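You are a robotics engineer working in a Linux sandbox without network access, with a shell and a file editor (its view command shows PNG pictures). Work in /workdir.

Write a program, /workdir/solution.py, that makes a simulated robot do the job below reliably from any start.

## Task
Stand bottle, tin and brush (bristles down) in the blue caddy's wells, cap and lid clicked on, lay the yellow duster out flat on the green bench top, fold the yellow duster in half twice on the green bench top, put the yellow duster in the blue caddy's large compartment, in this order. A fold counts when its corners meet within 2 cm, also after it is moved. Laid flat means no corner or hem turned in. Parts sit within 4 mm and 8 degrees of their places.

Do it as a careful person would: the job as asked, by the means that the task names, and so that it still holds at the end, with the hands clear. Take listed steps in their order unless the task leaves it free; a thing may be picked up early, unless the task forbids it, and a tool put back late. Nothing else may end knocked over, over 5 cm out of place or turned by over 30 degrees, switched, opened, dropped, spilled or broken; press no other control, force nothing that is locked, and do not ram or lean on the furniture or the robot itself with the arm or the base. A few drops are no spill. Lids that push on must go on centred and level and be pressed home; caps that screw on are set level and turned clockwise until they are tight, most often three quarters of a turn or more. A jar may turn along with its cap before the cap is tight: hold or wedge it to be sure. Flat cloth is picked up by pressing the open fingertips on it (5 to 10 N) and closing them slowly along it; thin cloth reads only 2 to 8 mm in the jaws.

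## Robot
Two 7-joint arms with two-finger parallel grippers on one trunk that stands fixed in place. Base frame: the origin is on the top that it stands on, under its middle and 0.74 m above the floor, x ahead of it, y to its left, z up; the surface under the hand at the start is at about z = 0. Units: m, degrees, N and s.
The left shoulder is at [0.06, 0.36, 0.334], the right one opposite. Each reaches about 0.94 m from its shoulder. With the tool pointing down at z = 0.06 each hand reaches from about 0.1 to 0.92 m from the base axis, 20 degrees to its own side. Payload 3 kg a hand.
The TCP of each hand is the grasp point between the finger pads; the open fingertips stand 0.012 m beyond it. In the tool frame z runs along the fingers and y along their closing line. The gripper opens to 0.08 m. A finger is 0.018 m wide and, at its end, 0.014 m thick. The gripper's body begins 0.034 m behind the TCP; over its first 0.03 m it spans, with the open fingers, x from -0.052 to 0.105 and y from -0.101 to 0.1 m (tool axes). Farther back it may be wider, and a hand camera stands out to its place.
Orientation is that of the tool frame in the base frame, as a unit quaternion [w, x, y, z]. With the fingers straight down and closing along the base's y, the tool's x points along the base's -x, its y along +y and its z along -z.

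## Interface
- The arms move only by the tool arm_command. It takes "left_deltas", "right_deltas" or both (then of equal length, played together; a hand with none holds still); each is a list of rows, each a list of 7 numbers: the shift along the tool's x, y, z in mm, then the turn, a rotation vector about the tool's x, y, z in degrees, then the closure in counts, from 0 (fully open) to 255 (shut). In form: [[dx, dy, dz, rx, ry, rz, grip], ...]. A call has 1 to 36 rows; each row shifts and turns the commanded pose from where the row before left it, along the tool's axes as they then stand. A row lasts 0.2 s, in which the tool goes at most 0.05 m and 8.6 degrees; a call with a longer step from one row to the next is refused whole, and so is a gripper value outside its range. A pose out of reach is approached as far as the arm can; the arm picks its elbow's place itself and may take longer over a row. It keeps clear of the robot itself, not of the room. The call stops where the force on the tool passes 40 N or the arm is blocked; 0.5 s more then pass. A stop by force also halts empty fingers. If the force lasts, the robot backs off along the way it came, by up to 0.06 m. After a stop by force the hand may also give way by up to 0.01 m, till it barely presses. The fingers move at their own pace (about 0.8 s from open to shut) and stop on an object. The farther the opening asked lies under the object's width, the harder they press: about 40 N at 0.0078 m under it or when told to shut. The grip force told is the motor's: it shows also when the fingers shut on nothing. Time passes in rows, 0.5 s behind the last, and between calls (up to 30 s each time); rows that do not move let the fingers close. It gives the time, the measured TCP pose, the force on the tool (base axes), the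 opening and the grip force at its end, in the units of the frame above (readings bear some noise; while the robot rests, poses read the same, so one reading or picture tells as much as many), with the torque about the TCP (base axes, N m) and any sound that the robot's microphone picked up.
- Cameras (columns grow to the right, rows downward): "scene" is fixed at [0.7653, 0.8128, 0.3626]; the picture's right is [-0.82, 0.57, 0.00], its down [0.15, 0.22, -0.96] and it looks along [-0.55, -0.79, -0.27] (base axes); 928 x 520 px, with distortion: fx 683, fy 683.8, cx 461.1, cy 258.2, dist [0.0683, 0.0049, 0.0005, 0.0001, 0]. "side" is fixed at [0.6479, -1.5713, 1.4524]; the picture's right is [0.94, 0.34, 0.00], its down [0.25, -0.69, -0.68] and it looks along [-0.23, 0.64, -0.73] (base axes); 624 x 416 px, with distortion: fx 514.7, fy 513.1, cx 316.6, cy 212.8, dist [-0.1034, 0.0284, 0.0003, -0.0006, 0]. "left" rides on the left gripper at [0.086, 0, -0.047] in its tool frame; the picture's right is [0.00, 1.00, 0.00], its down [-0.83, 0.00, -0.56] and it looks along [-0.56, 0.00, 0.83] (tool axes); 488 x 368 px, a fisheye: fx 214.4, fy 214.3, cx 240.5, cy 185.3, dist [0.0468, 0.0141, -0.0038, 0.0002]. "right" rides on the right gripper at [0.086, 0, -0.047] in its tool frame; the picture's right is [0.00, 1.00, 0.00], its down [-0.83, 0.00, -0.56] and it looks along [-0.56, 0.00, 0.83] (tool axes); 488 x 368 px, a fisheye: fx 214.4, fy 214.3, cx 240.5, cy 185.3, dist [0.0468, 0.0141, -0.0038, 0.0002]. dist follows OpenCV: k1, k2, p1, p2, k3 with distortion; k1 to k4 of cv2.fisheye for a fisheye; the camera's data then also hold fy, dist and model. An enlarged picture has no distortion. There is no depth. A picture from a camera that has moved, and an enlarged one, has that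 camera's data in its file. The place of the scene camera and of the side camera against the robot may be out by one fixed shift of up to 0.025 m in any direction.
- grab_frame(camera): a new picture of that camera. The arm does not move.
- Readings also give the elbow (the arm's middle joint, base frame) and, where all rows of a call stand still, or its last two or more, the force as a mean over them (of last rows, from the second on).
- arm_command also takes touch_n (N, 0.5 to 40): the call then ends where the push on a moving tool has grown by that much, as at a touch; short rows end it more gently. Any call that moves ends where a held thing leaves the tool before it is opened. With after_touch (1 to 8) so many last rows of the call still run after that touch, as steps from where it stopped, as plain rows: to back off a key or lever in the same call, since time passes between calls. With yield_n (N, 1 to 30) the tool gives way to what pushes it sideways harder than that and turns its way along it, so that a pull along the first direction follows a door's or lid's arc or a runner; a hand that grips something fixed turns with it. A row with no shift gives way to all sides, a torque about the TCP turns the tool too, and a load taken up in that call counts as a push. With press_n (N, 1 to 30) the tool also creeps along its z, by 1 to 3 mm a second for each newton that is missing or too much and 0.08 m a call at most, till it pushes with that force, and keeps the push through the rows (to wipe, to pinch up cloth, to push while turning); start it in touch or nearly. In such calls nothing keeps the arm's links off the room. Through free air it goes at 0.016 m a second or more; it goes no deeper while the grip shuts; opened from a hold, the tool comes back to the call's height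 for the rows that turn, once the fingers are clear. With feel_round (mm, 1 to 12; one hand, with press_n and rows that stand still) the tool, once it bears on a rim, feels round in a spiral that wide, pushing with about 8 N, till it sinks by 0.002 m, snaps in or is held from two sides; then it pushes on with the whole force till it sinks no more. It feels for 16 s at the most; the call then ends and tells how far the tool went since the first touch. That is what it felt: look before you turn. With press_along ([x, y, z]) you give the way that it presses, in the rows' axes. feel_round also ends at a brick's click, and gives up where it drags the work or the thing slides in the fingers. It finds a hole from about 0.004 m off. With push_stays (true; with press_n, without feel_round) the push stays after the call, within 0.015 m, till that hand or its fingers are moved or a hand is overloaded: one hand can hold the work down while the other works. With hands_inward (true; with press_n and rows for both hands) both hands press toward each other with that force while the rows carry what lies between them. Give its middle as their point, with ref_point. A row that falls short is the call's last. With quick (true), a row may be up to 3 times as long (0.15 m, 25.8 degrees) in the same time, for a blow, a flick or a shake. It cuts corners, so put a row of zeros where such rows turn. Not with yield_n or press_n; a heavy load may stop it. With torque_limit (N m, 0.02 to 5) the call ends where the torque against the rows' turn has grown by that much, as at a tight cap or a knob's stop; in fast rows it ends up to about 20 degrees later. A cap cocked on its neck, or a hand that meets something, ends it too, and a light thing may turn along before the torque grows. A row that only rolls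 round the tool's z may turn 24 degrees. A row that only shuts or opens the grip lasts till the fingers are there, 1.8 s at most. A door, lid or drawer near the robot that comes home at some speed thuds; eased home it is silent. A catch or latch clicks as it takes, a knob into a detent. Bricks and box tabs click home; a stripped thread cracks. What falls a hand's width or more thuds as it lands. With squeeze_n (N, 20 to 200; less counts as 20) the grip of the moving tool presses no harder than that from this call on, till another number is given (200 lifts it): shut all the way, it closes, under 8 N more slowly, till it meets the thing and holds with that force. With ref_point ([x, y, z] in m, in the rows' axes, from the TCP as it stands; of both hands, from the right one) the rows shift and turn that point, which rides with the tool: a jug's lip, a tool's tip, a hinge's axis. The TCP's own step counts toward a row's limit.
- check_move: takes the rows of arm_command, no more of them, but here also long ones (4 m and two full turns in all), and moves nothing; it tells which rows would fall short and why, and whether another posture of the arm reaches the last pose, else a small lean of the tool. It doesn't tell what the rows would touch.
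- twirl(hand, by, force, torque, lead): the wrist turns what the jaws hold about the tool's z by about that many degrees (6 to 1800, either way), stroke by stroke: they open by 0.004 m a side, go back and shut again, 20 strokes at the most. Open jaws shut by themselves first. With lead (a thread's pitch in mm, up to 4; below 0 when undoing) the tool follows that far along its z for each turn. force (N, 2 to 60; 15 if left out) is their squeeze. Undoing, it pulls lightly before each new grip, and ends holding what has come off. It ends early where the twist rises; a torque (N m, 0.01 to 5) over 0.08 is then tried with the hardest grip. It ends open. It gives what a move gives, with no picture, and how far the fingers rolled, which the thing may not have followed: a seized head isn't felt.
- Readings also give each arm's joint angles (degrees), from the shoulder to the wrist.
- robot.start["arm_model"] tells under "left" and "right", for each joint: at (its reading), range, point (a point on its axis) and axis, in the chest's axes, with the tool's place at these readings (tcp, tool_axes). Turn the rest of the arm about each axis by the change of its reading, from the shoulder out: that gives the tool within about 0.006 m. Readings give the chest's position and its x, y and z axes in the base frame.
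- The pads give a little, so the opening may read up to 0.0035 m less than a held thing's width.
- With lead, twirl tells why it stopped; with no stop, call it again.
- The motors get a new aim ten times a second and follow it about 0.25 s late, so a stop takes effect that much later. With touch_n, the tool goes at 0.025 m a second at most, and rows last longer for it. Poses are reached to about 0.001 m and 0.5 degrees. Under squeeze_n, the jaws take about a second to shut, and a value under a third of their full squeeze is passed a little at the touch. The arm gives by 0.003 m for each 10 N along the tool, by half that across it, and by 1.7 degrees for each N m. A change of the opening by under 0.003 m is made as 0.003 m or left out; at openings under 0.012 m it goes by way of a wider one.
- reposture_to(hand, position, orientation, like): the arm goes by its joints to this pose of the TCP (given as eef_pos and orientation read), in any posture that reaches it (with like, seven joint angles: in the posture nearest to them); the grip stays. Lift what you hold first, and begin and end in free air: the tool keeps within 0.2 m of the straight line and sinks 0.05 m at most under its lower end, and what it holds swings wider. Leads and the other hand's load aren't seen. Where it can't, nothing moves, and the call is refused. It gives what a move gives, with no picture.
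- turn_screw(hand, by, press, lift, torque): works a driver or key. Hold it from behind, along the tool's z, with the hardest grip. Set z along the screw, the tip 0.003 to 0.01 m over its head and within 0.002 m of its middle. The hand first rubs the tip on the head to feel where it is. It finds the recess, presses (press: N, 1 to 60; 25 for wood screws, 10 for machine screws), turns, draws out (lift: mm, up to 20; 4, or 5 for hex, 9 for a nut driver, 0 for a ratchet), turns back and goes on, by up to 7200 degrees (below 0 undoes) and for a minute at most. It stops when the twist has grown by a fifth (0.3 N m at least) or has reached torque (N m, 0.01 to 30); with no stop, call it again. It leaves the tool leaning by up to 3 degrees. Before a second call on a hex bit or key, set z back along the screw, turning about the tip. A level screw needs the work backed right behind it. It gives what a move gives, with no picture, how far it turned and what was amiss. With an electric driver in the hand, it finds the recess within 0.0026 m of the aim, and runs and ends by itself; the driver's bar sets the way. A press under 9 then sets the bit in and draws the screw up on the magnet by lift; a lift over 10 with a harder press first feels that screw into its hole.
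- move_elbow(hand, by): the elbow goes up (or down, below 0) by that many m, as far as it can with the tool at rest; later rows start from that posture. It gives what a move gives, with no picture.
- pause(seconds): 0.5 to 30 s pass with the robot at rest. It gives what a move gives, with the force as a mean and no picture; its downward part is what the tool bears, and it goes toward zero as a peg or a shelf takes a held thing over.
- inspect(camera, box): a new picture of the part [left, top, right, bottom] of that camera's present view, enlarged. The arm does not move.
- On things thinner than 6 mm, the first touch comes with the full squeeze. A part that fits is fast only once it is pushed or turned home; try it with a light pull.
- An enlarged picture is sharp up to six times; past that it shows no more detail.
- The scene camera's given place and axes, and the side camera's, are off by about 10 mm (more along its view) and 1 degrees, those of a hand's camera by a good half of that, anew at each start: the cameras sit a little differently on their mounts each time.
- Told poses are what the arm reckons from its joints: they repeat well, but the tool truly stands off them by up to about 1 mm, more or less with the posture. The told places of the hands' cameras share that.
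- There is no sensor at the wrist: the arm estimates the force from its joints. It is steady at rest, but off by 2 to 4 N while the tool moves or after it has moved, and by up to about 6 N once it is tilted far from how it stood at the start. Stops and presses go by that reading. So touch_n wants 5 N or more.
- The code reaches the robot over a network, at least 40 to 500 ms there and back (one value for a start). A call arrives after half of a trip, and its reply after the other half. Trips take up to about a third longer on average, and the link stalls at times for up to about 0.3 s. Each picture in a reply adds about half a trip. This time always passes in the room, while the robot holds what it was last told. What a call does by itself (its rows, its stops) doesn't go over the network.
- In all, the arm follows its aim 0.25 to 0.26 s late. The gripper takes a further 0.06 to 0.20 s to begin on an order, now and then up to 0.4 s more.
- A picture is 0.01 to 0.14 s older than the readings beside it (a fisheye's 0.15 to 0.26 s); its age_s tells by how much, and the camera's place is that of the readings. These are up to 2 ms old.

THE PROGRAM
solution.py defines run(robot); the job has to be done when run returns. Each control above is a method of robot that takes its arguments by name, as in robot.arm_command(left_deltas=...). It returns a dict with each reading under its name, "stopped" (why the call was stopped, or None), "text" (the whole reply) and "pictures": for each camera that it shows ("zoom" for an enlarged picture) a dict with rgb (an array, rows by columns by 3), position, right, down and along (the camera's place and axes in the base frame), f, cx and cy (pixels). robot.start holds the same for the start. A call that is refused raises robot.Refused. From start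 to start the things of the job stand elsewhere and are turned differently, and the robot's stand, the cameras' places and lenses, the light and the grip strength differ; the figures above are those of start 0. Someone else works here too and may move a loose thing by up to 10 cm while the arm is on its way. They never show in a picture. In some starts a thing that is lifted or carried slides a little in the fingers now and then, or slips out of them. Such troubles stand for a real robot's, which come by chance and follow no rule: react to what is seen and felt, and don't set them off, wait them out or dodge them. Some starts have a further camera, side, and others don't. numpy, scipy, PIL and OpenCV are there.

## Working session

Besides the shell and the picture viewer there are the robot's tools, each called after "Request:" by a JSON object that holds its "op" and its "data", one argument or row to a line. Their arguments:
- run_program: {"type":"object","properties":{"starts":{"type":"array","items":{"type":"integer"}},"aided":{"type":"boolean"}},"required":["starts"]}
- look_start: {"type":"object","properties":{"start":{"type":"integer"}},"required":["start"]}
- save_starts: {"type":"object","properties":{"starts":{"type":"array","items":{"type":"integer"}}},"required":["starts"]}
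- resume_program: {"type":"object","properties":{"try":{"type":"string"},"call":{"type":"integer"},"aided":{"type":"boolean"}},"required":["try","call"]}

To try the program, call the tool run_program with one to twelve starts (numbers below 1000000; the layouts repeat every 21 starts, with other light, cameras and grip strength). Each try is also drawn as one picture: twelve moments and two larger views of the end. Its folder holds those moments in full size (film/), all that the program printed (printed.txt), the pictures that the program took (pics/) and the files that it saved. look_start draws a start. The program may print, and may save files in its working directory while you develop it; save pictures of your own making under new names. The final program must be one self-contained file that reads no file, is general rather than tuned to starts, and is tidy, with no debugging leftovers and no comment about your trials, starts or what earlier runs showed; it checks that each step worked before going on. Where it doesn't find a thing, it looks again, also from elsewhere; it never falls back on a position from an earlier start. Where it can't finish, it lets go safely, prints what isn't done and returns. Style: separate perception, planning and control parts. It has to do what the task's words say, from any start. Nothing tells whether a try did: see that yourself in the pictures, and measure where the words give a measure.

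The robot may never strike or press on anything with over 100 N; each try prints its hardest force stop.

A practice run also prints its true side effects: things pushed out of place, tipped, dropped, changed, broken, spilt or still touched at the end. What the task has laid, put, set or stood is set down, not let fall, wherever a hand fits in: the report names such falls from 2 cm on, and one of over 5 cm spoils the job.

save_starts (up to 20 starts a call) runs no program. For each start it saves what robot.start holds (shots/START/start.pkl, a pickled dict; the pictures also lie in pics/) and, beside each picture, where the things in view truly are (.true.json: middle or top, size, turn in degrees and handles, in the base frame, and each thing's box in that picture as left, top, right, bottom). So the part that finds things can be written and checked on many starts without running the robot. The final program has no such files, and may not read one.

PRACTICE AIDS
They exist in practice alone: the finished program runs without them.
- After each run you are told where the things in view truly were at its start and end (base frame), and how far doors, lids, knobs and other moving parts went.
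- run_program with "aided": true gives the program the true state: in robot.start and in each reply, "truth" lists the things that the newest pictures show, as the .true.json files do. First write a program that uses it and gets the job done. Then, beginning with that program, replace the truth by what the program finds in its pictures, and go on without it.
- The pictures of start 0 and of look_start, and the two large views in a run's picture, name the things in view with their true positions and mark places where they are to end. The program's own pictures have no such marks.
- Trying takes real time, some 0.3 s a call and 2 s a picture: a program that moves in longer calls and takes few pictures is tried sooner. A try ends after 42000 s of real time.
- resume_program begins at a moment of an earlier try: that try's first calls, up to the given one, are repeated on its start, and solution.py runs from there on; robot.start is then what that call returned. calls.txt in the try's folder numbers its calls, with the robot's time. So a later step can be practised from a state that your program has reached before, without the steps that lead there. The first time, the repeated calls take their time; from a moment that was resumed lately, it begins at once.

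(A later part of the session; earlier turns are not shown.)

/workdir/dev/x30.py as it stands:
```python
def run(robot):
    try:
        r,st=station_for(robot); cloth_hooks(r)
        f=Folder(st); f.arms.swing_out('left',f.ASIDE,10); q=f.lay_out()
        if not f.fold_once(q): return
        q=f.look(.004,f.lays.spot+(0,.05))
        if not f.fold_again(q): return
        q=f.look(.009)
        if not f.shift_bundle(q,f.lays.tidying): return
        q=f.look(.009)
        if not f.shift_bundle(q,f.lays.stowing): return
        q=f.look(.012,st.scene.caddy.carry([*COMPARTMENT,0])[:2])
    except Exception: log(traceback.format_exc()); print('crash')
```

View /workdir/my/m1.png

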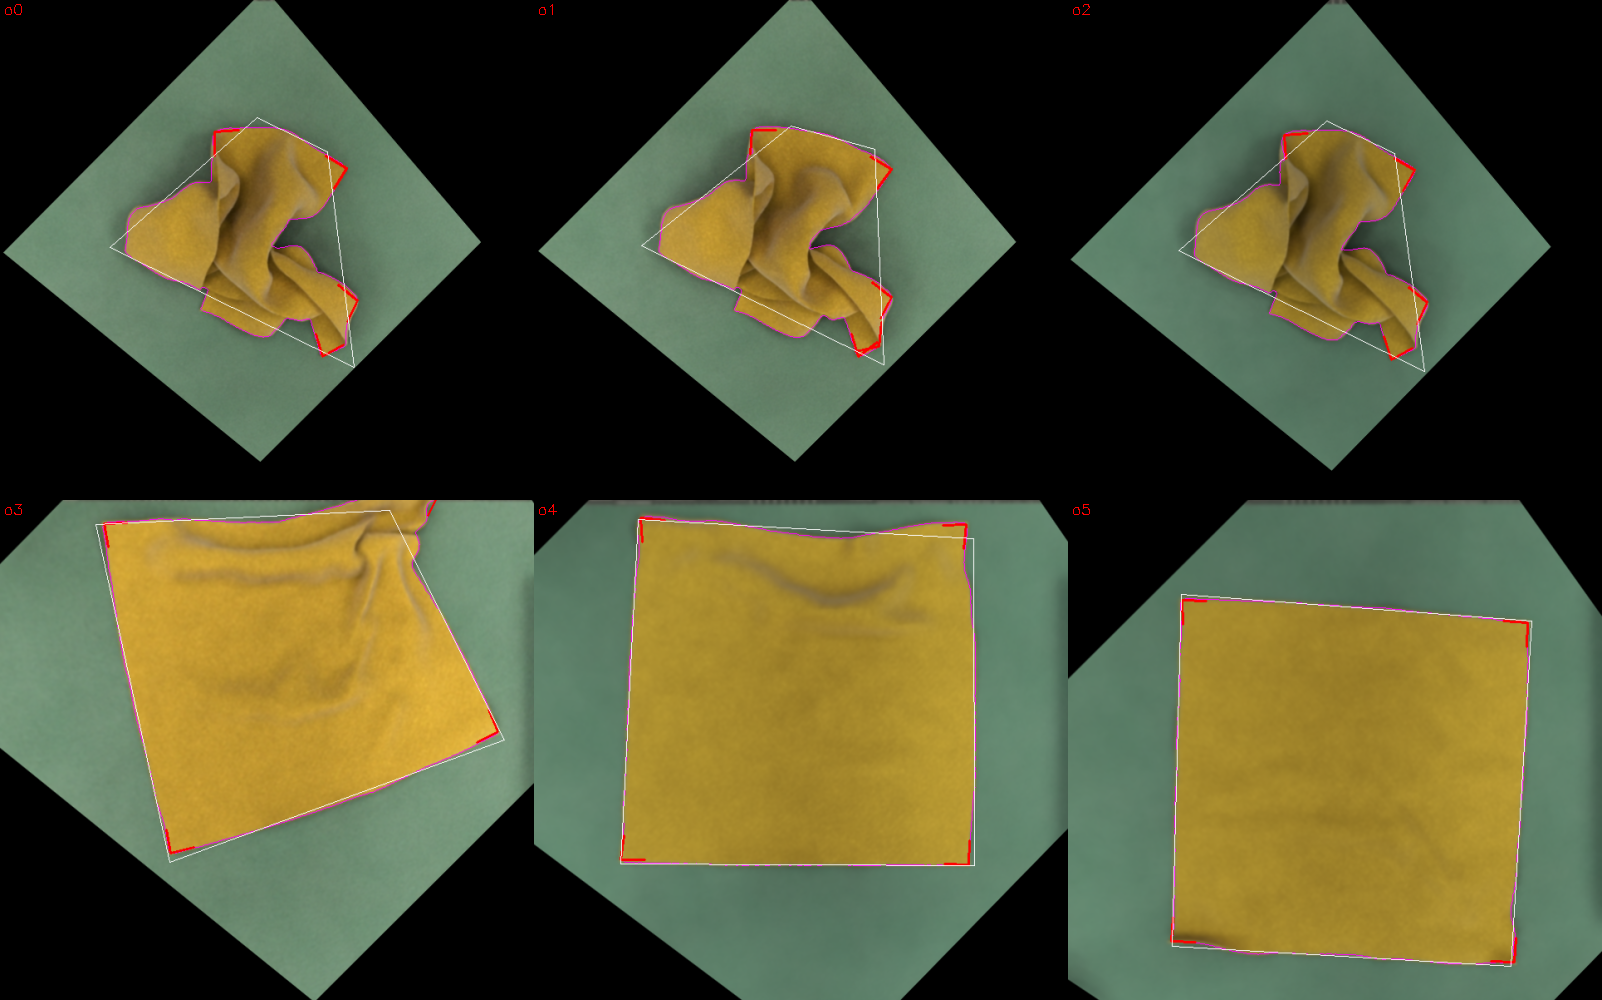

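```bash
cd /workdir && wc -l src/*.py dev/x30.py dev/hook.py dev/clothhook.py && cat src/a_common.py && cat src/f_fold.py
```

```text
  148 src/a_common.py
  385 src/b_see.py
  300 src/c_plan.py
  153 src/d_control.py
  220 src/e_job.py
  148 src/f_fold.py
   13 dev/x30.py
   55 dev/hook.py
   40 dev/clothhook.py
 1462 total
"""Packs the panel-care kit into its caddy, then lays out, folds and stows the duster.

Everything is reckoned in the bench frame: the base frame turned so that u runs along the
bench and v across it.  Lengths are in metres, angles in degrees.
"""
from collections import namedtuple
from itertools import chain, combinations, islice, product

import cv2
import numpy as np
from scipy.spatial import cKDTree
from scipy.spatial.transform import Rotation


# ======================================================================================
# Geometry and the shapes of things
# ======================================================================================

def turn(axes, *angles):
    """Rotation matrix of successive turns about the moving axes."""
    return Rotation.from_euler(axes, angles if len(angles) > 1 else angles[0], degrees=True).as_matrix()


def heading(angle):
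    return np.array([np.cos(np.radians(angle)), np.sin(np.radians(angle))])


def bearing(vector):
    return float(np.degrees(np.arctan2(vector[1], vector[0])))


def wrap(angle, about=0.0, period=360.0):
    """The equivalent of an angle that is nearest to another."""
    return about + (angle - about + period / 2) % period - period / 2


def length(vector):
    return np.linalg.norm(vector, axis=-1)


def unit(vector):
    return vector / np.maximum(length(vector)[..., None], 1e-12)


def left_of(vector):
    """A level vector turned a quarter anticlockwise."""
    return vector @ [[0, 1], [-1, 0]]


def ring(radius, z, count=96):
    return np.column_stack([radius * heading(np.arange(count) * 360 / count).T, np.full(count, z)])


def corners(half_u, half_v, z):
    return np.array([[half_u, half_v, z], [-half_u, half_v, z], [-half_u, -half_v, z], [half_u, -half_v, z]])


def lathe(*profile):
    """Points of a round body, from (radius, height) pairs."""
    return np.vstack([ring(radius, z) for radius, z in profile])


UP = np.array([0.0, 0.0, 1.0])
TO_BENCH = turn('Z', 45)
BENCH = (-0.29, 0.89, -0.34, 0.44)          # u and v limits of the bench top
HANDS = ('left', 'right')
FINGERS_DOWN = np.diag([-1.0, 1.0, -1.0])


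def on_bench(point, margin=0.0):
    return BENCH[0] + margin < point[0] < BENCH[1] - margin and BENCH[2] + margin < point[1] < BENCH[3] - margin


class Pose(namedtuple('Pose', 'u v z yaw pitch roll gap', defaults=(0.0, 0.0, 0.08))):
    """A hand's pose.  At yaw 0 its camera is on the -u side and its jaws close along v;
    a positive pitch points the fingers toward the camera's side."""

    @property
    def point(self):
        return np.array(self[:3])

    @property
    def axes(self):
        return turn('Z', self.yaw) @ FINGERS_DOWN @ turn('YX', self.pitch, self.roll)

    def but(self, **changes):
        return self._replace(**changes)

    def shifted(self, du=0.0, dv=0.0, dz=0.0):
        return self.but(u=self.u + du, v=self.v + dv, z=self.z + dz)


class Place(namedtuple('Place', 'u v z yaw tilt roll', defaults=(0.0, 0.0, 0.0))):
    """Where a thing's own frame is: its foot's middle, and how it is turned."""

    @property
    def point(self):
        return np.array(self[:3])

    @property
    def axes(self):
        return turn('ZYX', self.yaw, self.tilt, self.roll)

    def carry(self, points):
        return self.point + np.asarray(points) @ self.axes.T

    @property
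    def upright(self):
        return self.tilt == 0 and self.roll == 0


CADDY_HALF, CADDY_FLOOR, CADDY_RIM = (0.110, 0.145), 0.004, 0.023
COMPARTMENT = (0.0, 0.040)                  # middle of the large compartment, in the caddy
BOARD_TOP = 0.008
DUSTER_SIDE = 0.296

# colour: the colour that a part is known by;  patch: points of the surface of that colour
# hull: points of the whole part;  width: across the jaws;  grip: height of the grasp point
# well: its place in the caddy;  seat: height of its foot there;  mouth: height where it enters
# host: the part that it clicks on to
Part = namedtuple('Part', 'colour patch hull width height grip well seat mouth host', defaults=(None,))

CAP_HULL = lathe((0.0125, 0.0), (0.0125, 0.0225))
LID_HULL = lathe((0.025, 0.0), (0.025, 0.0125))
BRUSH_BACK = np.vstack([corners(0.0335, 0.0095, 0.017), corners(0.035, 0.009, 0.019), corners(0.033, 0.011, 0.019),
                        corners(0.035, 0.009, 0.031), corners(0.033, 0.011, 0.031), corners(0.032, 0.008, 0.034)])
PARTS = {
    'bottle': Part('teal', lathe((0.0169, 0.0295), (0.0169, 0.0552)),
                   lathe((0.017, 0.0), (0.017, 0.063), (0.0095, 0.079), (0.005, 0.086)),
                   0.034, 0.086, 0.052, (0.074, -0.103), CADDY_FLOOR, 0.026),
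    'tin': Part('cream', ring(0.0205, 0.0338), lathe((0.024, 0.0), (0.024, 0.034)),
                0.048, 0.034, 0.036, (0.012, -0.103), CADDY_FLOOR, 0.018),
    'brush': Part('wood', BRUSH_BACK, np.vstack([BRUSH_BACK, corners(0.032, 0.009, 0.0)]),
                  0.022, 0.034, 0.034, (-0.062, -0.103), CADDY_FLOOR, 0.020),
    'cap': Part('teal', CAP_HULL, CAP_HULL, 0.026, 0.023, 0.0165, (0.074, -0.103), 0.0725, 0.090, 'bottle'),
    'lid': Part('red', LID_HULL, LID_HULL, 0.050, 0.013, 0.0160, (0.012, -0.103), 0.030, 0.038, 'tin'),
}


def seat_of(name, caddy):
    """The place where a part is to end."""
    return Place(*caddy.carry([*PARTS[name].well, PARTS[name].seat]), caddy.yaw)


def in_caddy(point, caddy, margin=0.0):
    return (np.abs((point - caddy.point) @ caddy.axes)[:2] < np.add(CADDY_HALF, margin)).all()


class Folder:
    """Lays the duster out, folds it twice and puts it in the caddy."""
    ASIDE = Pose(0.10, 0.54, 0.22, -35)

    def __init__(self, station):
        self.station, self.arms, self.eye, self.scene = station, station.arms, station.eye, station.scene
        self.lays = plan_lays(self.scene.caddy)
        self.outline = None

    # ---- looking

    def stand_back(self, near):
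        """Takes the left hand aside and the right hand's camera over a point, with both elbows up."""
        poses = {'left': self.ASIDE, 'right': self.eye.over(*near, 0.40, min(135, self.scene.easy_yaw(np.append(near, 0))))}
        paths = {}
        for hand, pose in poses.items():
            here = self.arms.pose(hand)
            paths[hand] = [here if here.z > 0.1 else here.shifted(*-0.03 * heading(here.yaw)).but(z=0.12), pose]
        arrived = self.arms.move(paths, FAST, rest=2)
        for hand, pose in poses.items():
            if not (arrived and self.arms.elbow_is_up(hand)):
                self.arms.swing_out(hand, pose, 10)

    def look(self, z=0.002, near=None):
        """Sights the duster from above.  Returns the four sides that fit it best."""
        near = self.lays.spot if near is None else near
        for attempt in range(3):
            self.stand_back(near)
            pictures = chain([self.eye.look()], self.station.lookouts())
            self.outline = next((outline for outline in (duster_outline(picture, z) for picture in pictures)
                                 if outline is not None), None)
            if self.outline is None:
                break
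            middle = middle_of(self.outline)
            if length(middle - near) < 0.10 or attempt == 2:
                radius = length(self.outline - middle).max() + 0.015
                close = duster_outline(self.eye.zoom(np.append(middle, z), radius), z)
                self.outline = self.outline if close is None else close
                return fit_quad(self.outline)
            near = middle
        raise Stuck('the duster was not found')

    # ---- the moves that the steps are made of

    def approach(self, grips):
        """The hands' paths to just above their grips, each coming from its own side."""
        return {hand: [grip.shifted(*-0.05 * heading(grip.yaw)).but(z=0.14), grip.but(z=0.06)]
                for hand, grip in grips.items()}

    def reach(self, grips):
        """Brings the hands over their grips; False if they can't get there or the duster has moved."""
        return (self.arms.move(self.approach(grips), FAST, rest=1)
                and not duster_is_gone(self.eye.look(), self.outline))

    def take(self, grips, force=7):
        return self.arms.move(grips, GENTLE) and self.arms.pinch(list(grips), force)

    def let_go(self, hands, way=0.0, wipe=0.0):
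        """Opens the jaws a little, smooths the pinched edge down by going on, and lifts the hands."""
        paths = {}
        for hand in hands:
            pose = self.arms.pose(hand).but(gap=0.034)
            steps = (*np.minimum((0.004, 0.008, 0.012), wipe + 0.001), wipe + 0.002)
            paths[hand] = [pose.shifted(*step * heading(way)) for step in steps]
            paths[hand].append(paths[hand][-1].shifted(dz=0.04))
        self.arms.move(paths, GENTLE)
        return False

    def lay_down(self, hands, spacing, lay):
        """Hangs the held cloth, lays it along the bench and lets go.  False if it slipped on the way."""
        up, down = laying_paths({hand: self.arms.pose(hand) for hand in hands}, spacing, lay)
        rising, sinking = (BRISK, STEADY) if lay.profile is WHOLE else (STEADY, GENTLE)
        whole = self.arms.move(up, rising, rest=2) and self.arms.move(down, sinking)
        if not whole:
            self.set_down(hands)
        whole = whole and self.arms.hold_cloth(hands)
        self.let_go(hands, lay.way, lay.wipe)
        return whole

    def set_down(self, hands):
        """Lowers whatever the hands still hold, drawing it out across the middle of the work space."""
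        poses = {hand: self.arms.pose(hand) for hand in hands}
        middle, spot = np.mean([pose.point for pose in poses.values()], axis=0), self.lays.spot
        shift = spot + (0, min(0.4 * middle[2], 0.12) * np.sign(spot[1] - middle[1])) - middle[:2]
        self.arms.move({hand: pose.shifted(*shift).but(z=0.03) for hand, pose in poses.items()}, STEADY)

    def slide(self, strokes):
        """Presses shut fingertips on the cloth and shifts each by its stroke."""
        paths = self.approach({hand: tip for hand, (tip, _) in strokes.items()})
        if self.arms.move(paths, FAST, rest=1):
            for hand, (tip, stroke) in strokes.items():
                drawn = [tip.shifted(*share * stroke, -0.0042) for share in (0, 0, 0.25, 0.5, 0.75, 1, 1)]
                paths[hand] = [tip.shifted(dz=0.003), *drawn, drawn[-1].but(z=0.04)]
            self.arms.move(paths, STEADY)

    # ---- the steps

    def spread(self, lay):
        """Hangs the duster by two corners and lays it down."""
        for grips, spacing in spreading_grips(self.scene, self.outline):
            if self.arms.can_move({hand: path + [grips[hand]] for hand, path in self.approach(grips).items()}):
                if self.reach(grips) and self.take(grips):
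                    return self.lay_down(list(grips), spacing, lay)
                return self.let_go(list(grips))
        return False

    def lay_out(self):
        """Spreads the duster till it lies flat and square.  Returns its sides."""
        spreads, drags, tugs = 0, 0, 0
        for _ in range(14):
            quad = self.look()
            turned_in = is_spread(quad) and quad.gaps.max() > 0.010
            if not is_spread(quad) or (turned_in and (drags > 0 or spreads == 1)):
                spreads += self.spread(self.lays.spreads[spreads % 2])
                drags, tugs = 0, 0
            elif turned_in:
                self.slide(corner_strokes(self.scene, quad, [quad.gaps.argmax() - 2], 0.015 + quad.gaps.max()))
                drags += 1
            elif abs(skew(quad)) > 0.007 and tugs < 3:
                self.slide(corner_strokes(self.scene, quad, (1, 3) if skew(quad) > 0 else (0, 2),
                                          0.001 + 0.45 * abs(skew(quad))))
                tugs += 1
            else:
                return quad
        raise Stuck('the duster could not be laid flat')

    def fold_once(self, quad):
        grips = crease_grips(self.scene, quad, 1, (0.021, 0.021), 0.04, 0.004)
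        if self.reach(grips) and self.take(grips):
            return self.lay_down(HANDS, None, self.lays.first_fold)
        return self.let_go(HANDS)

    def fold_again(self, quad):
        """The pinch at the first crease comes first and is lifted, so that both layers rise into the other."""
        grips = crease_grips(self.scene, quad, 0, (0.017, 0.021), 0.07, 0.005)
        if (self.reach(grips) and self.take({'left': grips['left']}, 10)
                and self.arms.move({'left': self.arms.pose('left').shifted(dz=0.02)}, GENTLE)
                and self.take({'right': grips['right']}, 10)):
            return self.lay_down(HANDS, None, self.lays.second_fold)
        return self.let_go(HANDS)

    def shift_bundle(self, quad, lay):
        grips = bundle_grip(self.scene, quad)
        if self.reach(grips) and self.take(grips):
            return self.lay_down(['right'], 0.0, lay)
        return self.let_go(['right'])
```

```bash
cd /workdir && cat src/c_plan.py
```

```text
# ======================================================================================
# Planning
# ======================================================================================

def underside(x, y, z, step=0.006):
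    """Points that fill a level rectangle."""
    xs, ys = (np.linspace(*span, int((span[1] - span[0]) / step) + 2) for span in (x, y))
    return np.array([(a, b, z) for a in xs for b in ys])


HAND_BODY = np.vstack([underside((-0.026, 0.026), (-0.101, 0.101), -0.036),
                       underside((-0.033, 0.033), (-0.101, 0.101), -0.075, 0.02),
                       underside((-0.052, -0.026), (-0.02, 0.02), -0.034),
                       underside((-0.052, -0.05), (-0.02, 0.02), -0.07),
                       underside((0.072, 0.105), (-0.014, 0.014), -0.036),
                       underside((-0.05, 0.05), (-0.05, 0.05), -0.13, 0.025)])
FINGER = np.vstack([underside((-0.009, 0.009), (0.0, 0.014), 0.012), underside((-0.011, 0.011), (0.014, 0.026), -0.02)])


def hand_points(pose):
    finger = FINGER + [0, pose.gap / 2, 0]
    return pose.point + np.vstack([HAND_BODY, finger, finger * [1, -1, 1]]) @ pose.axes.T


class Relief:
    """A height map of the things on the bench, each grown sideways by a margin."""
    CELL = 0.002
    CORNER = np.array([BENCH[0] - 0.2, BENCH[2] - 0.2])

    def __init__(self, solids, margin):
        self.heights = np.zeros((600, 800), np.float32)
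        levels = [(z, points[points[:, 2] > z - 0.002]) for points in solids for z in np.unique(points[:, 2].round(3))]
        for z, points in sorted(levels, key=lambda level: level[0]):
            outline = cv2.convexHull(self.cells(points).astype(np.int32))
            cv2.fillConvexPoly(self.heights, outline, float(z))
            cv2.polylines(self.heights, [outline], True, float(z), int(2 * margin / self.CELL) + 1)

    def cells(self, points):
        return np.clip(np.round((points[:, :2] - self.CORNER) / self.CELL).astype(int), 0, (799, 599))

    def room(self, points):
        """By how much points could sink before one of them meets something."""
        column, row = self.cells(points).T
        return (points[:, 2] - self.heights[row, column]).min()


class Scene:
    """What was last seen on the bench."""

    def __init__(self, shoulders):
        self.shoulders, self.shoulder = shoulders, shoulders['right']
        self.columns = [(point[:2], 0.07) for point in shoulders.values()] + [(np.zeros(2), 0.05)]
        self.caddy, self.duster, self.parts = None, None, {}

    def relief(self, margin, without=None):
        solids = [place.carry(PARTS[name].hull) for name, place in self.parts.items() if name != without]
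        solids += [self.caddy.carry(corners(*CADDY_HALF, CADDY_RIM))]
        solids += [] if self.duster is None else [self.duster]
        return Relief(solids, margin)

    def camera_is_clear(self, pose):
        """Whether the hand's camera keeps off the arms' bases and the post between them."""
        camera = (pose.point + pose.axes @ (0.09, 0, -0.05))[:2]
        return all(length(camera - middle) > radius + 0.02 for middle, radius in self.columns)

    def crowding(self, point, hand):
        """By how much a hand is too near to the robot's own parts, or to the bench's edge."""
        gaps = [length(hand[::4, :2] - middle).min() - radius - 0.015 for middle, radius in self.columns]
        gaps += [length((point - self.shoulder)[:2]) - 0.31, 0.0 if on_bench(point, 0.05) else -0.05]
        return -sum(min(gap, 0.0) for gap in gaps)

    def easy_yaw(self, point):
        """The middle of the right hand's range of yaw at a point."""
        return wrap(bearing(point - self.shoulder), 60) + 45


Hold = namedtuple('Hold', 'shift axes')     # a held part's frame in the hand's


def hold_of(pose, place):
    return Hold((place.point - pose.point) @ pose.axes, pose.axes.T @ place.axes)


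def held_points(name, hold, pose):
    return pose.point + (hold.shift + PARTS[name].hull @ hold.axes.T) @ pose.axes.T


def grasps(name, scene):
    """Poses that take a standing part without touching its neighbours, the easiest first."""
    part, place = PARTS[name], scene.parts[name]
    relief, easy = scene.relief(0.003, name), scene.easy_yaw(place.point)
    yaws = [easy + turn_by for turn_by in (0, -25, 25, -55, 55, -85, 85, -115, -150)]
    if name == 'brush':
        yaws = sorted((wrap(place.yaw + flip, easy) for flip in (0, 180)), key=lambda yaw: abs(yaw - easy))
    for yaw in yaws:
        for pitch in (-15, -21, 0):
            pose = Pose(place.u, place.v, place.z + part.grip, yaw, pitch, 0, part.width + 0.016)
            if relief.room(hand_points(pose)) > 0.0 and scene.camera_is_clear(pose):
                yield pose


def settings(name, scene, grasp, target):
    """Poses that stand a part, taken at `grasp`, at a target; those with the least turning first."""
    part, easy = PARTS[name], scene.easy_yaw(target.point)
    if name == 'brush':
        yaws = [wrap(grasp.yaw - scene.parts[name].yaw + target.yaw + flip, easy) for flip in (0, 180)]
    else:
        yaws = [grasp.yaw] + [wrap(target.yaw + yaw, easy) for yaw in range(0, 360, 15)]
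    poses = [grasp.but(u=target.u, v=target.v, z=target.z + part.grip, yaw=yaw, gap=part.width + 0.012)
             for yaw in yaws if abs(yaw - easy) < 140]
    relief = scene.relief(0.006, name)
    return sorted(poses, key=lambda pose: abs(pose.yaw - grasp.yaw)
                  - 1e5 * min(0.0, relief.room(hand_points(pose)[:len(HAND_BODY)]) - 0.009))


def carry_route(name, scene, hold, start, end):
    """The route that carries a part lowest over the bench while the arm keeps well off the robot."""
    relief = scene.relief(0.012, name)
    side = np.cross(UP, unit((end.point - start.point) * [1, 1, 0]))
    share = np.linspace(0, 1, int(length(end.point - start.point) / 0.03) + 4)
    swerves = np.linspace(-0.18, 0.18, 25)
    bends = 6 * (swerves[:, None] - swerves) ** 2 + (np.abs(swerves[:, None] - swerves) > 0.035)
    totals, stations, choices = np.where(np.abs(swerves) < 1e-6, 0.0, 1e3), [], []
    for done in share:
        pose = start.but(u=0.0, v=0.0, z=0.0, yaw=np.interp(done, (0.2, 0.95), (start.yaw, end.yaw)), gap=0.0)
        hand = hand_points(pose.but(gap=PARTS[name].width))
        load = np.vstack([hand, held_points(name, hold, pose)])
        points = (start.point + done * (end.point - start.point) + np.outer(swerves, side)) * [1, 1, 0]
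        needs = np.array([0.014 - relief.room(load + point) for point in points])
        costs = needs + [4 * scene.crowding(point, hand + point) for point in points]
        stations.append([pose.but(u=u, v=v, z=z) for (u, v, _), z in zip(points, needs)])
        choices.append((totals + bends).argmin(axis=1))
        totals = costs + ((totals + bends).min(axis=1) if done else totals)
    lane, route = len(swerves) // 2, []
    for station, choice in zip(stations[::-1], choices[::-1]):
        route.insert(0, station[lane])
        lane = choice[lane]
    needs = np.array([pose.z for pose in route])
    needs[[0, -1]] = np.maximum(needs[[0, -1]], (start.z, end.z))
    apart = np.abs(np.arange(len(needs))[:, None] - np.arange(len(needs)))
    heights = (needs - 0.015 * np.maximum(apart - 1, 0)).max(axis=1)
    return [pose.but(z=z) for pose, z in zip(route, heights)] + [end.but(gap=0.0)]


def free_spots(scene, near, name):
    """Bare spots of the bench with room for the hand all round, the nearest first."""
    relief = scene.relief(0.004, name)
    spots = [np.array([u, v, 0.0]) for u in np.arange(0.1, 0.8, 0.03) for v in np.arange(-0.05, 0.38, 0.03)]
    free = [spot for spot in spots if length((spot - scene.shoulder)[:2]) > 0.33
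            and relief.room(spot + lathe((0.02, 0.001), (0.06, 0.001), (0.09, 0.03), (0.125, 0.03))) > 0]
    return sorted(free, key=lambda spot: length(spot - near))


# ---- the duster

# A way to lay held cloth down.  end: where the hands' middle ends;  way: the bearing that they lead it along
# profile: from the hang on, how far short of the end they are, and how high;  wipe: how far they go on, opened
Lay = namedtuple('Lay', 'end way profile wipe')

WHOLE = ((0.29, 0.33), (0.28, 0.285), (0.235, 0.225), (0.10, 0.08), (0.037, 0.025), (0.0, 0.0155))
HALVED = ((0.22, 0.16), (0.20, 0.13), (0.15, 0.105), (0.03, 0.03), (0.0, 0.018))
QUARTERED = ((0.23, 0.15), (0.21, 0.115), (0.15, 0.09), (0.03, 0.035), (0.0, 0.024))
BUNDLED = ((0.21, 0.165), (0.19, 0.135), (0.12, 0.10), (0.02, 0.035), (0.0, 0.022))
OVER_WALL = ((0.21, 0.165), (0.19, 0.135), (0.12, 0.12), (0.02, 0.04), (0.0, 0.026))
Lays = namedtuple('Lays', 'spot spreads first_fold second_fold tidying stowing')
TOWARD_LEFT = heading(135)


def plan_lays(caddy):
    """Where the duster is laid at each step: on clear bench beside the caddy, in both hands' reach."""
    spot = np.array([np.clip(caddy.carry(corners(*CADDY_HALF, 0))[:, 0].min() - 0.19, 0.24, 0.32), 0.26])
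    inside = caddy.carry([COMPARTMENT[0] + 0.062, COMPARTMENT[1] - 0.002, 0])[:2]
    return Lays(spot, (Lay(spot + (0, 0.125), 90, WHOLE, 0.035), Lay(spot - (0, 0.12), -90, WHOLE, 0.035)),
                Lay(spot + (0, 0.125), 90, HALVED, 0.004), Lay(spot + (0.10, 0.03), 0, QUARTERED, 0.004),
                Lay(spot + (0.10, 0.02), 0, BUNDLED, 0.008), Lay(inside, caddy.yaw, OVER_WALL, 0.008))


def tip_drop(pitch):
    """How far the fingertips reach below the grasp point."""
    return 0.012 * np.cos(np.radians(pitch)) + 0.009 * abs(np.sin(np.radians(pitch)))


def wrist_bend(pose, shoulder):
    """About how far the wrist is bent at a pose on the bench.  A straight wrist misreads forces."""
    away, lean = (pose.point - shoulder)[:2], np.degrees(pose.axes[:2, 2])
    return np.hypot(max(112 * (length(away) - 0.35) - 1.4 * lean @ unit(away), 0), lean @ left_of(unit(away)))


def hands_are_clear(poses):
    return len(poses) < 2 or cKDTree(hand_points(poses['left'])).query(hand_points(poses['right']))[0].min() > 0.010


def share_out(scene, *poses, hands=('right', 'left')):
    """Gives each pose to the hand on its side, leaning so that the wrists are bent and the hands
    keep apart, with the fingertips just off the cloth.  None if the hands would meet."""
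    leans = []
    for hand, pose in zip(hands, sorted(poses, key=lambda pose: pose.point[:2] @ TOWARD_LEFT)):
        yaw = wrap(pose.yaw, 135 if hand == 'right' else -45)
        options = [pose.but(z=pose.z + tip_drop(pitch), yaw=yaw, pitch=pitch) for pitch in (0, 5, -5, 10, -10, 15, -15)]
        leans.append([(abs(option.pitch - 1) + 4 * max(0, 15 - wrist_bend(option, scene.shoulders[hand])), option)
                      for option in options])
    choices = sorted(product(*leans), key=lambda choice: sum(cost for cost, _ in choice))
    return next(filter(hands_are_clear, (dict(zip(hands, [pose for _, pose in choice])) for choice in choices)), None)


def pinch_at(point, facing, gap, z=0.004):
    """A pinch whose jaws close across the direction that the back of the hand faces."""
    return Pose(point[0], point[1], z, bearing(facing), 0.0, 0.0, gap)


def tip_pinch(tip, toward, inset):
    """A square corner is taken by the hem that leads toward the other hand, a narrow tip across its width."""
    if tip.angle < 75:
        inward = unit(tip.legs.sum(axis=0))
        return pinch_at(tip.point + 0.015 * inward, inward, 0.06)
    hem, other = sorted(tip.legs, key=lambda leg: -leg @ toward)
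    hem = unit(toward) if inset > 0.02 else hem
    inward = left_of(hem) * np.sign(left_of(hem) @ other)
    return pinch_at(tip.point + inset * hem + 0.012 * inward, hem, 0.05)


def spreading_grips(scene, outline):
    """Pinches to hang the duster from, each with the spacing for the hang: first the two ends of a
    straight hem, then two tips that stick out of the heap, and last any one part that sticks out."""
    middle, options = middle_of(outline), []
    for a, b in combinations(find_tips(outline), 2):
        span = b.point - a.point
        in_line = min((a.legs @ unit(span)).max(), -(b.legs @ unit(span)).min()) > 0.95
        flaw = abs(a.angle - 90) + abs(b.angle - 90)
        if in_line and flaw < 30 and 0.85 < length(span) / DUSTER_SIDE < 1.05:
            options.append((flaw + 0.4 * abs(wrap(bearing(span), 0, 180)), a, b, 0.04, None))
        elif 0.1 < length(span) < 1.05 * DUSTER_SIDE:
            options.append((1000 * (1 - length(a.point - middle) - length(b.point - middle)), a, b, 0.013, 0.25))
    for _, a, b, inset, spacing in sorted(options, key=lambda option: option[0]):
        grips = share_out(scene, tip_pinch(a, b.point - a.point, inset), tip_pinch(b, a.point - b.point, inset))
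        if grips:
            yield grips, spacing
    for point in (outline[np.argmax(length(outline - middle))], outline[np.argmax(outline[:, 0])]):
        inward = unit(middle - point)
        yield share_out(scene, pinch_at(point + 0.02 * inward, inward, 0.06)), 0.0


def is_spread(quad):
    """Whether the duster lies open, but for a corner that may be turned in."""
    return quad is not None and quad.sides.min() > 0.94 * DUSTER_SIDE and quad.dent < 0.022 and quad.gaps.max() < 0.03


def skew(quad):
    """By how much the first diagonal is longer than the second."""
    return length(quad.corners[2] - quad.corners[0]) - length(quad.corners[3] - quad.corners[1])


def corner_strokes(scene, quad, picked, stroke):
    """For each hand that is needed, where its shut fingertips rest on one of the picked corners,
    and the shift that draws that corner outward."""
    outwards = [unit(quad.corners[corner] - quad.corners[corner - 2]) for corner in picked]
    strokes = {}
    for corner, outward in zip(picked, outwards):
        hand, facing = ('left', (1, 0)) if outward[0] < 0 else ('right', (-1, 0))
        tip = pinch_at(quad.corners[corner] - (quad.gaps[corner] + 0.03) * outward, facing, 0.0)
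        strokes[hand] = share_out(scene, tip, hands=[hand])[hand], stroke * outward
    return strokes


def crease_grips(scene, quad, side, insets, gap, z):
    """Pinches at the middles of a side and of its opposite, which hang the cloth folded in half."""
    a, b = ((quad.corners[i % 4] + quad.corners[(i + 1) % 4]) / 2 for i in (side, side + 2))
    along = unit(b - a)
    return share_out(scene, pinch_at(a + insets[0] * along, along, gap, z), pinch_at(b - insets[1] * along, -along, gap, z))


def bundle_grip(scene, quad):
    """A pinch on the second crease of the twice folded duster."""
    along = unit(quad.corners[2] - quad.corners[1])
    return share_out(scene, pinch_at(quad.corners[1] + 0.058 * along + 0.010 * left_of(along), along, 0.04, 0.008))


def laying_paths(held, spacing, lay):
    """The hands' paths up to the hang, and from there down to where the cloth lies."""
    across = wrap(lay.way + 90, 135, 180)
    points = np.array([held[hand].point[:2] for hand in held])
    span = held['left'].point - held['right'].point if len(held) == 2 else np.zeros(2)
    before = np.array([*points.mean(axis=0), wrap(bearing(span), 135), length(span[:2])])
    after = np.array([*(lay.end - lay.profile[0][0] * heading(lay.way)), across,
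                      before[3] + 0.003 if spacing is None else spacing])
    up, down = {}, {}
    for hand, pose in held.items():
        side, yaw = (0.5, across - 180) if hand == 'left' else (-0.5, across)
        pitch = 4.0 if lay.profile is WHOLE else pose.pitch
        up[hand] = [pose.but(z=0.06)]
        for done in (0.25, 0.5, 0.75, 1.0):
            u, v, angle, apart = before + done * (after - before)
            up[hand].append(Pose(*(np.array([u, v]) + side * apart * heading(angle)),
                                 np.interp(done, (0, 0.5), (0.06, lay.profile[0][1])), pose.yaw + done * (yaw - pose.yaw),
                                 np.interp(done, (0.25, 1), (pose.pitch, pitch)), 0.0, 0.0))
        down[hand] = [up[hand][-1].shifted(*(lay.profile[0][0] - short) * heading(lay.way)).but(z=z)
                      for short, z in lay.profile[1:]]
    return up, down
```

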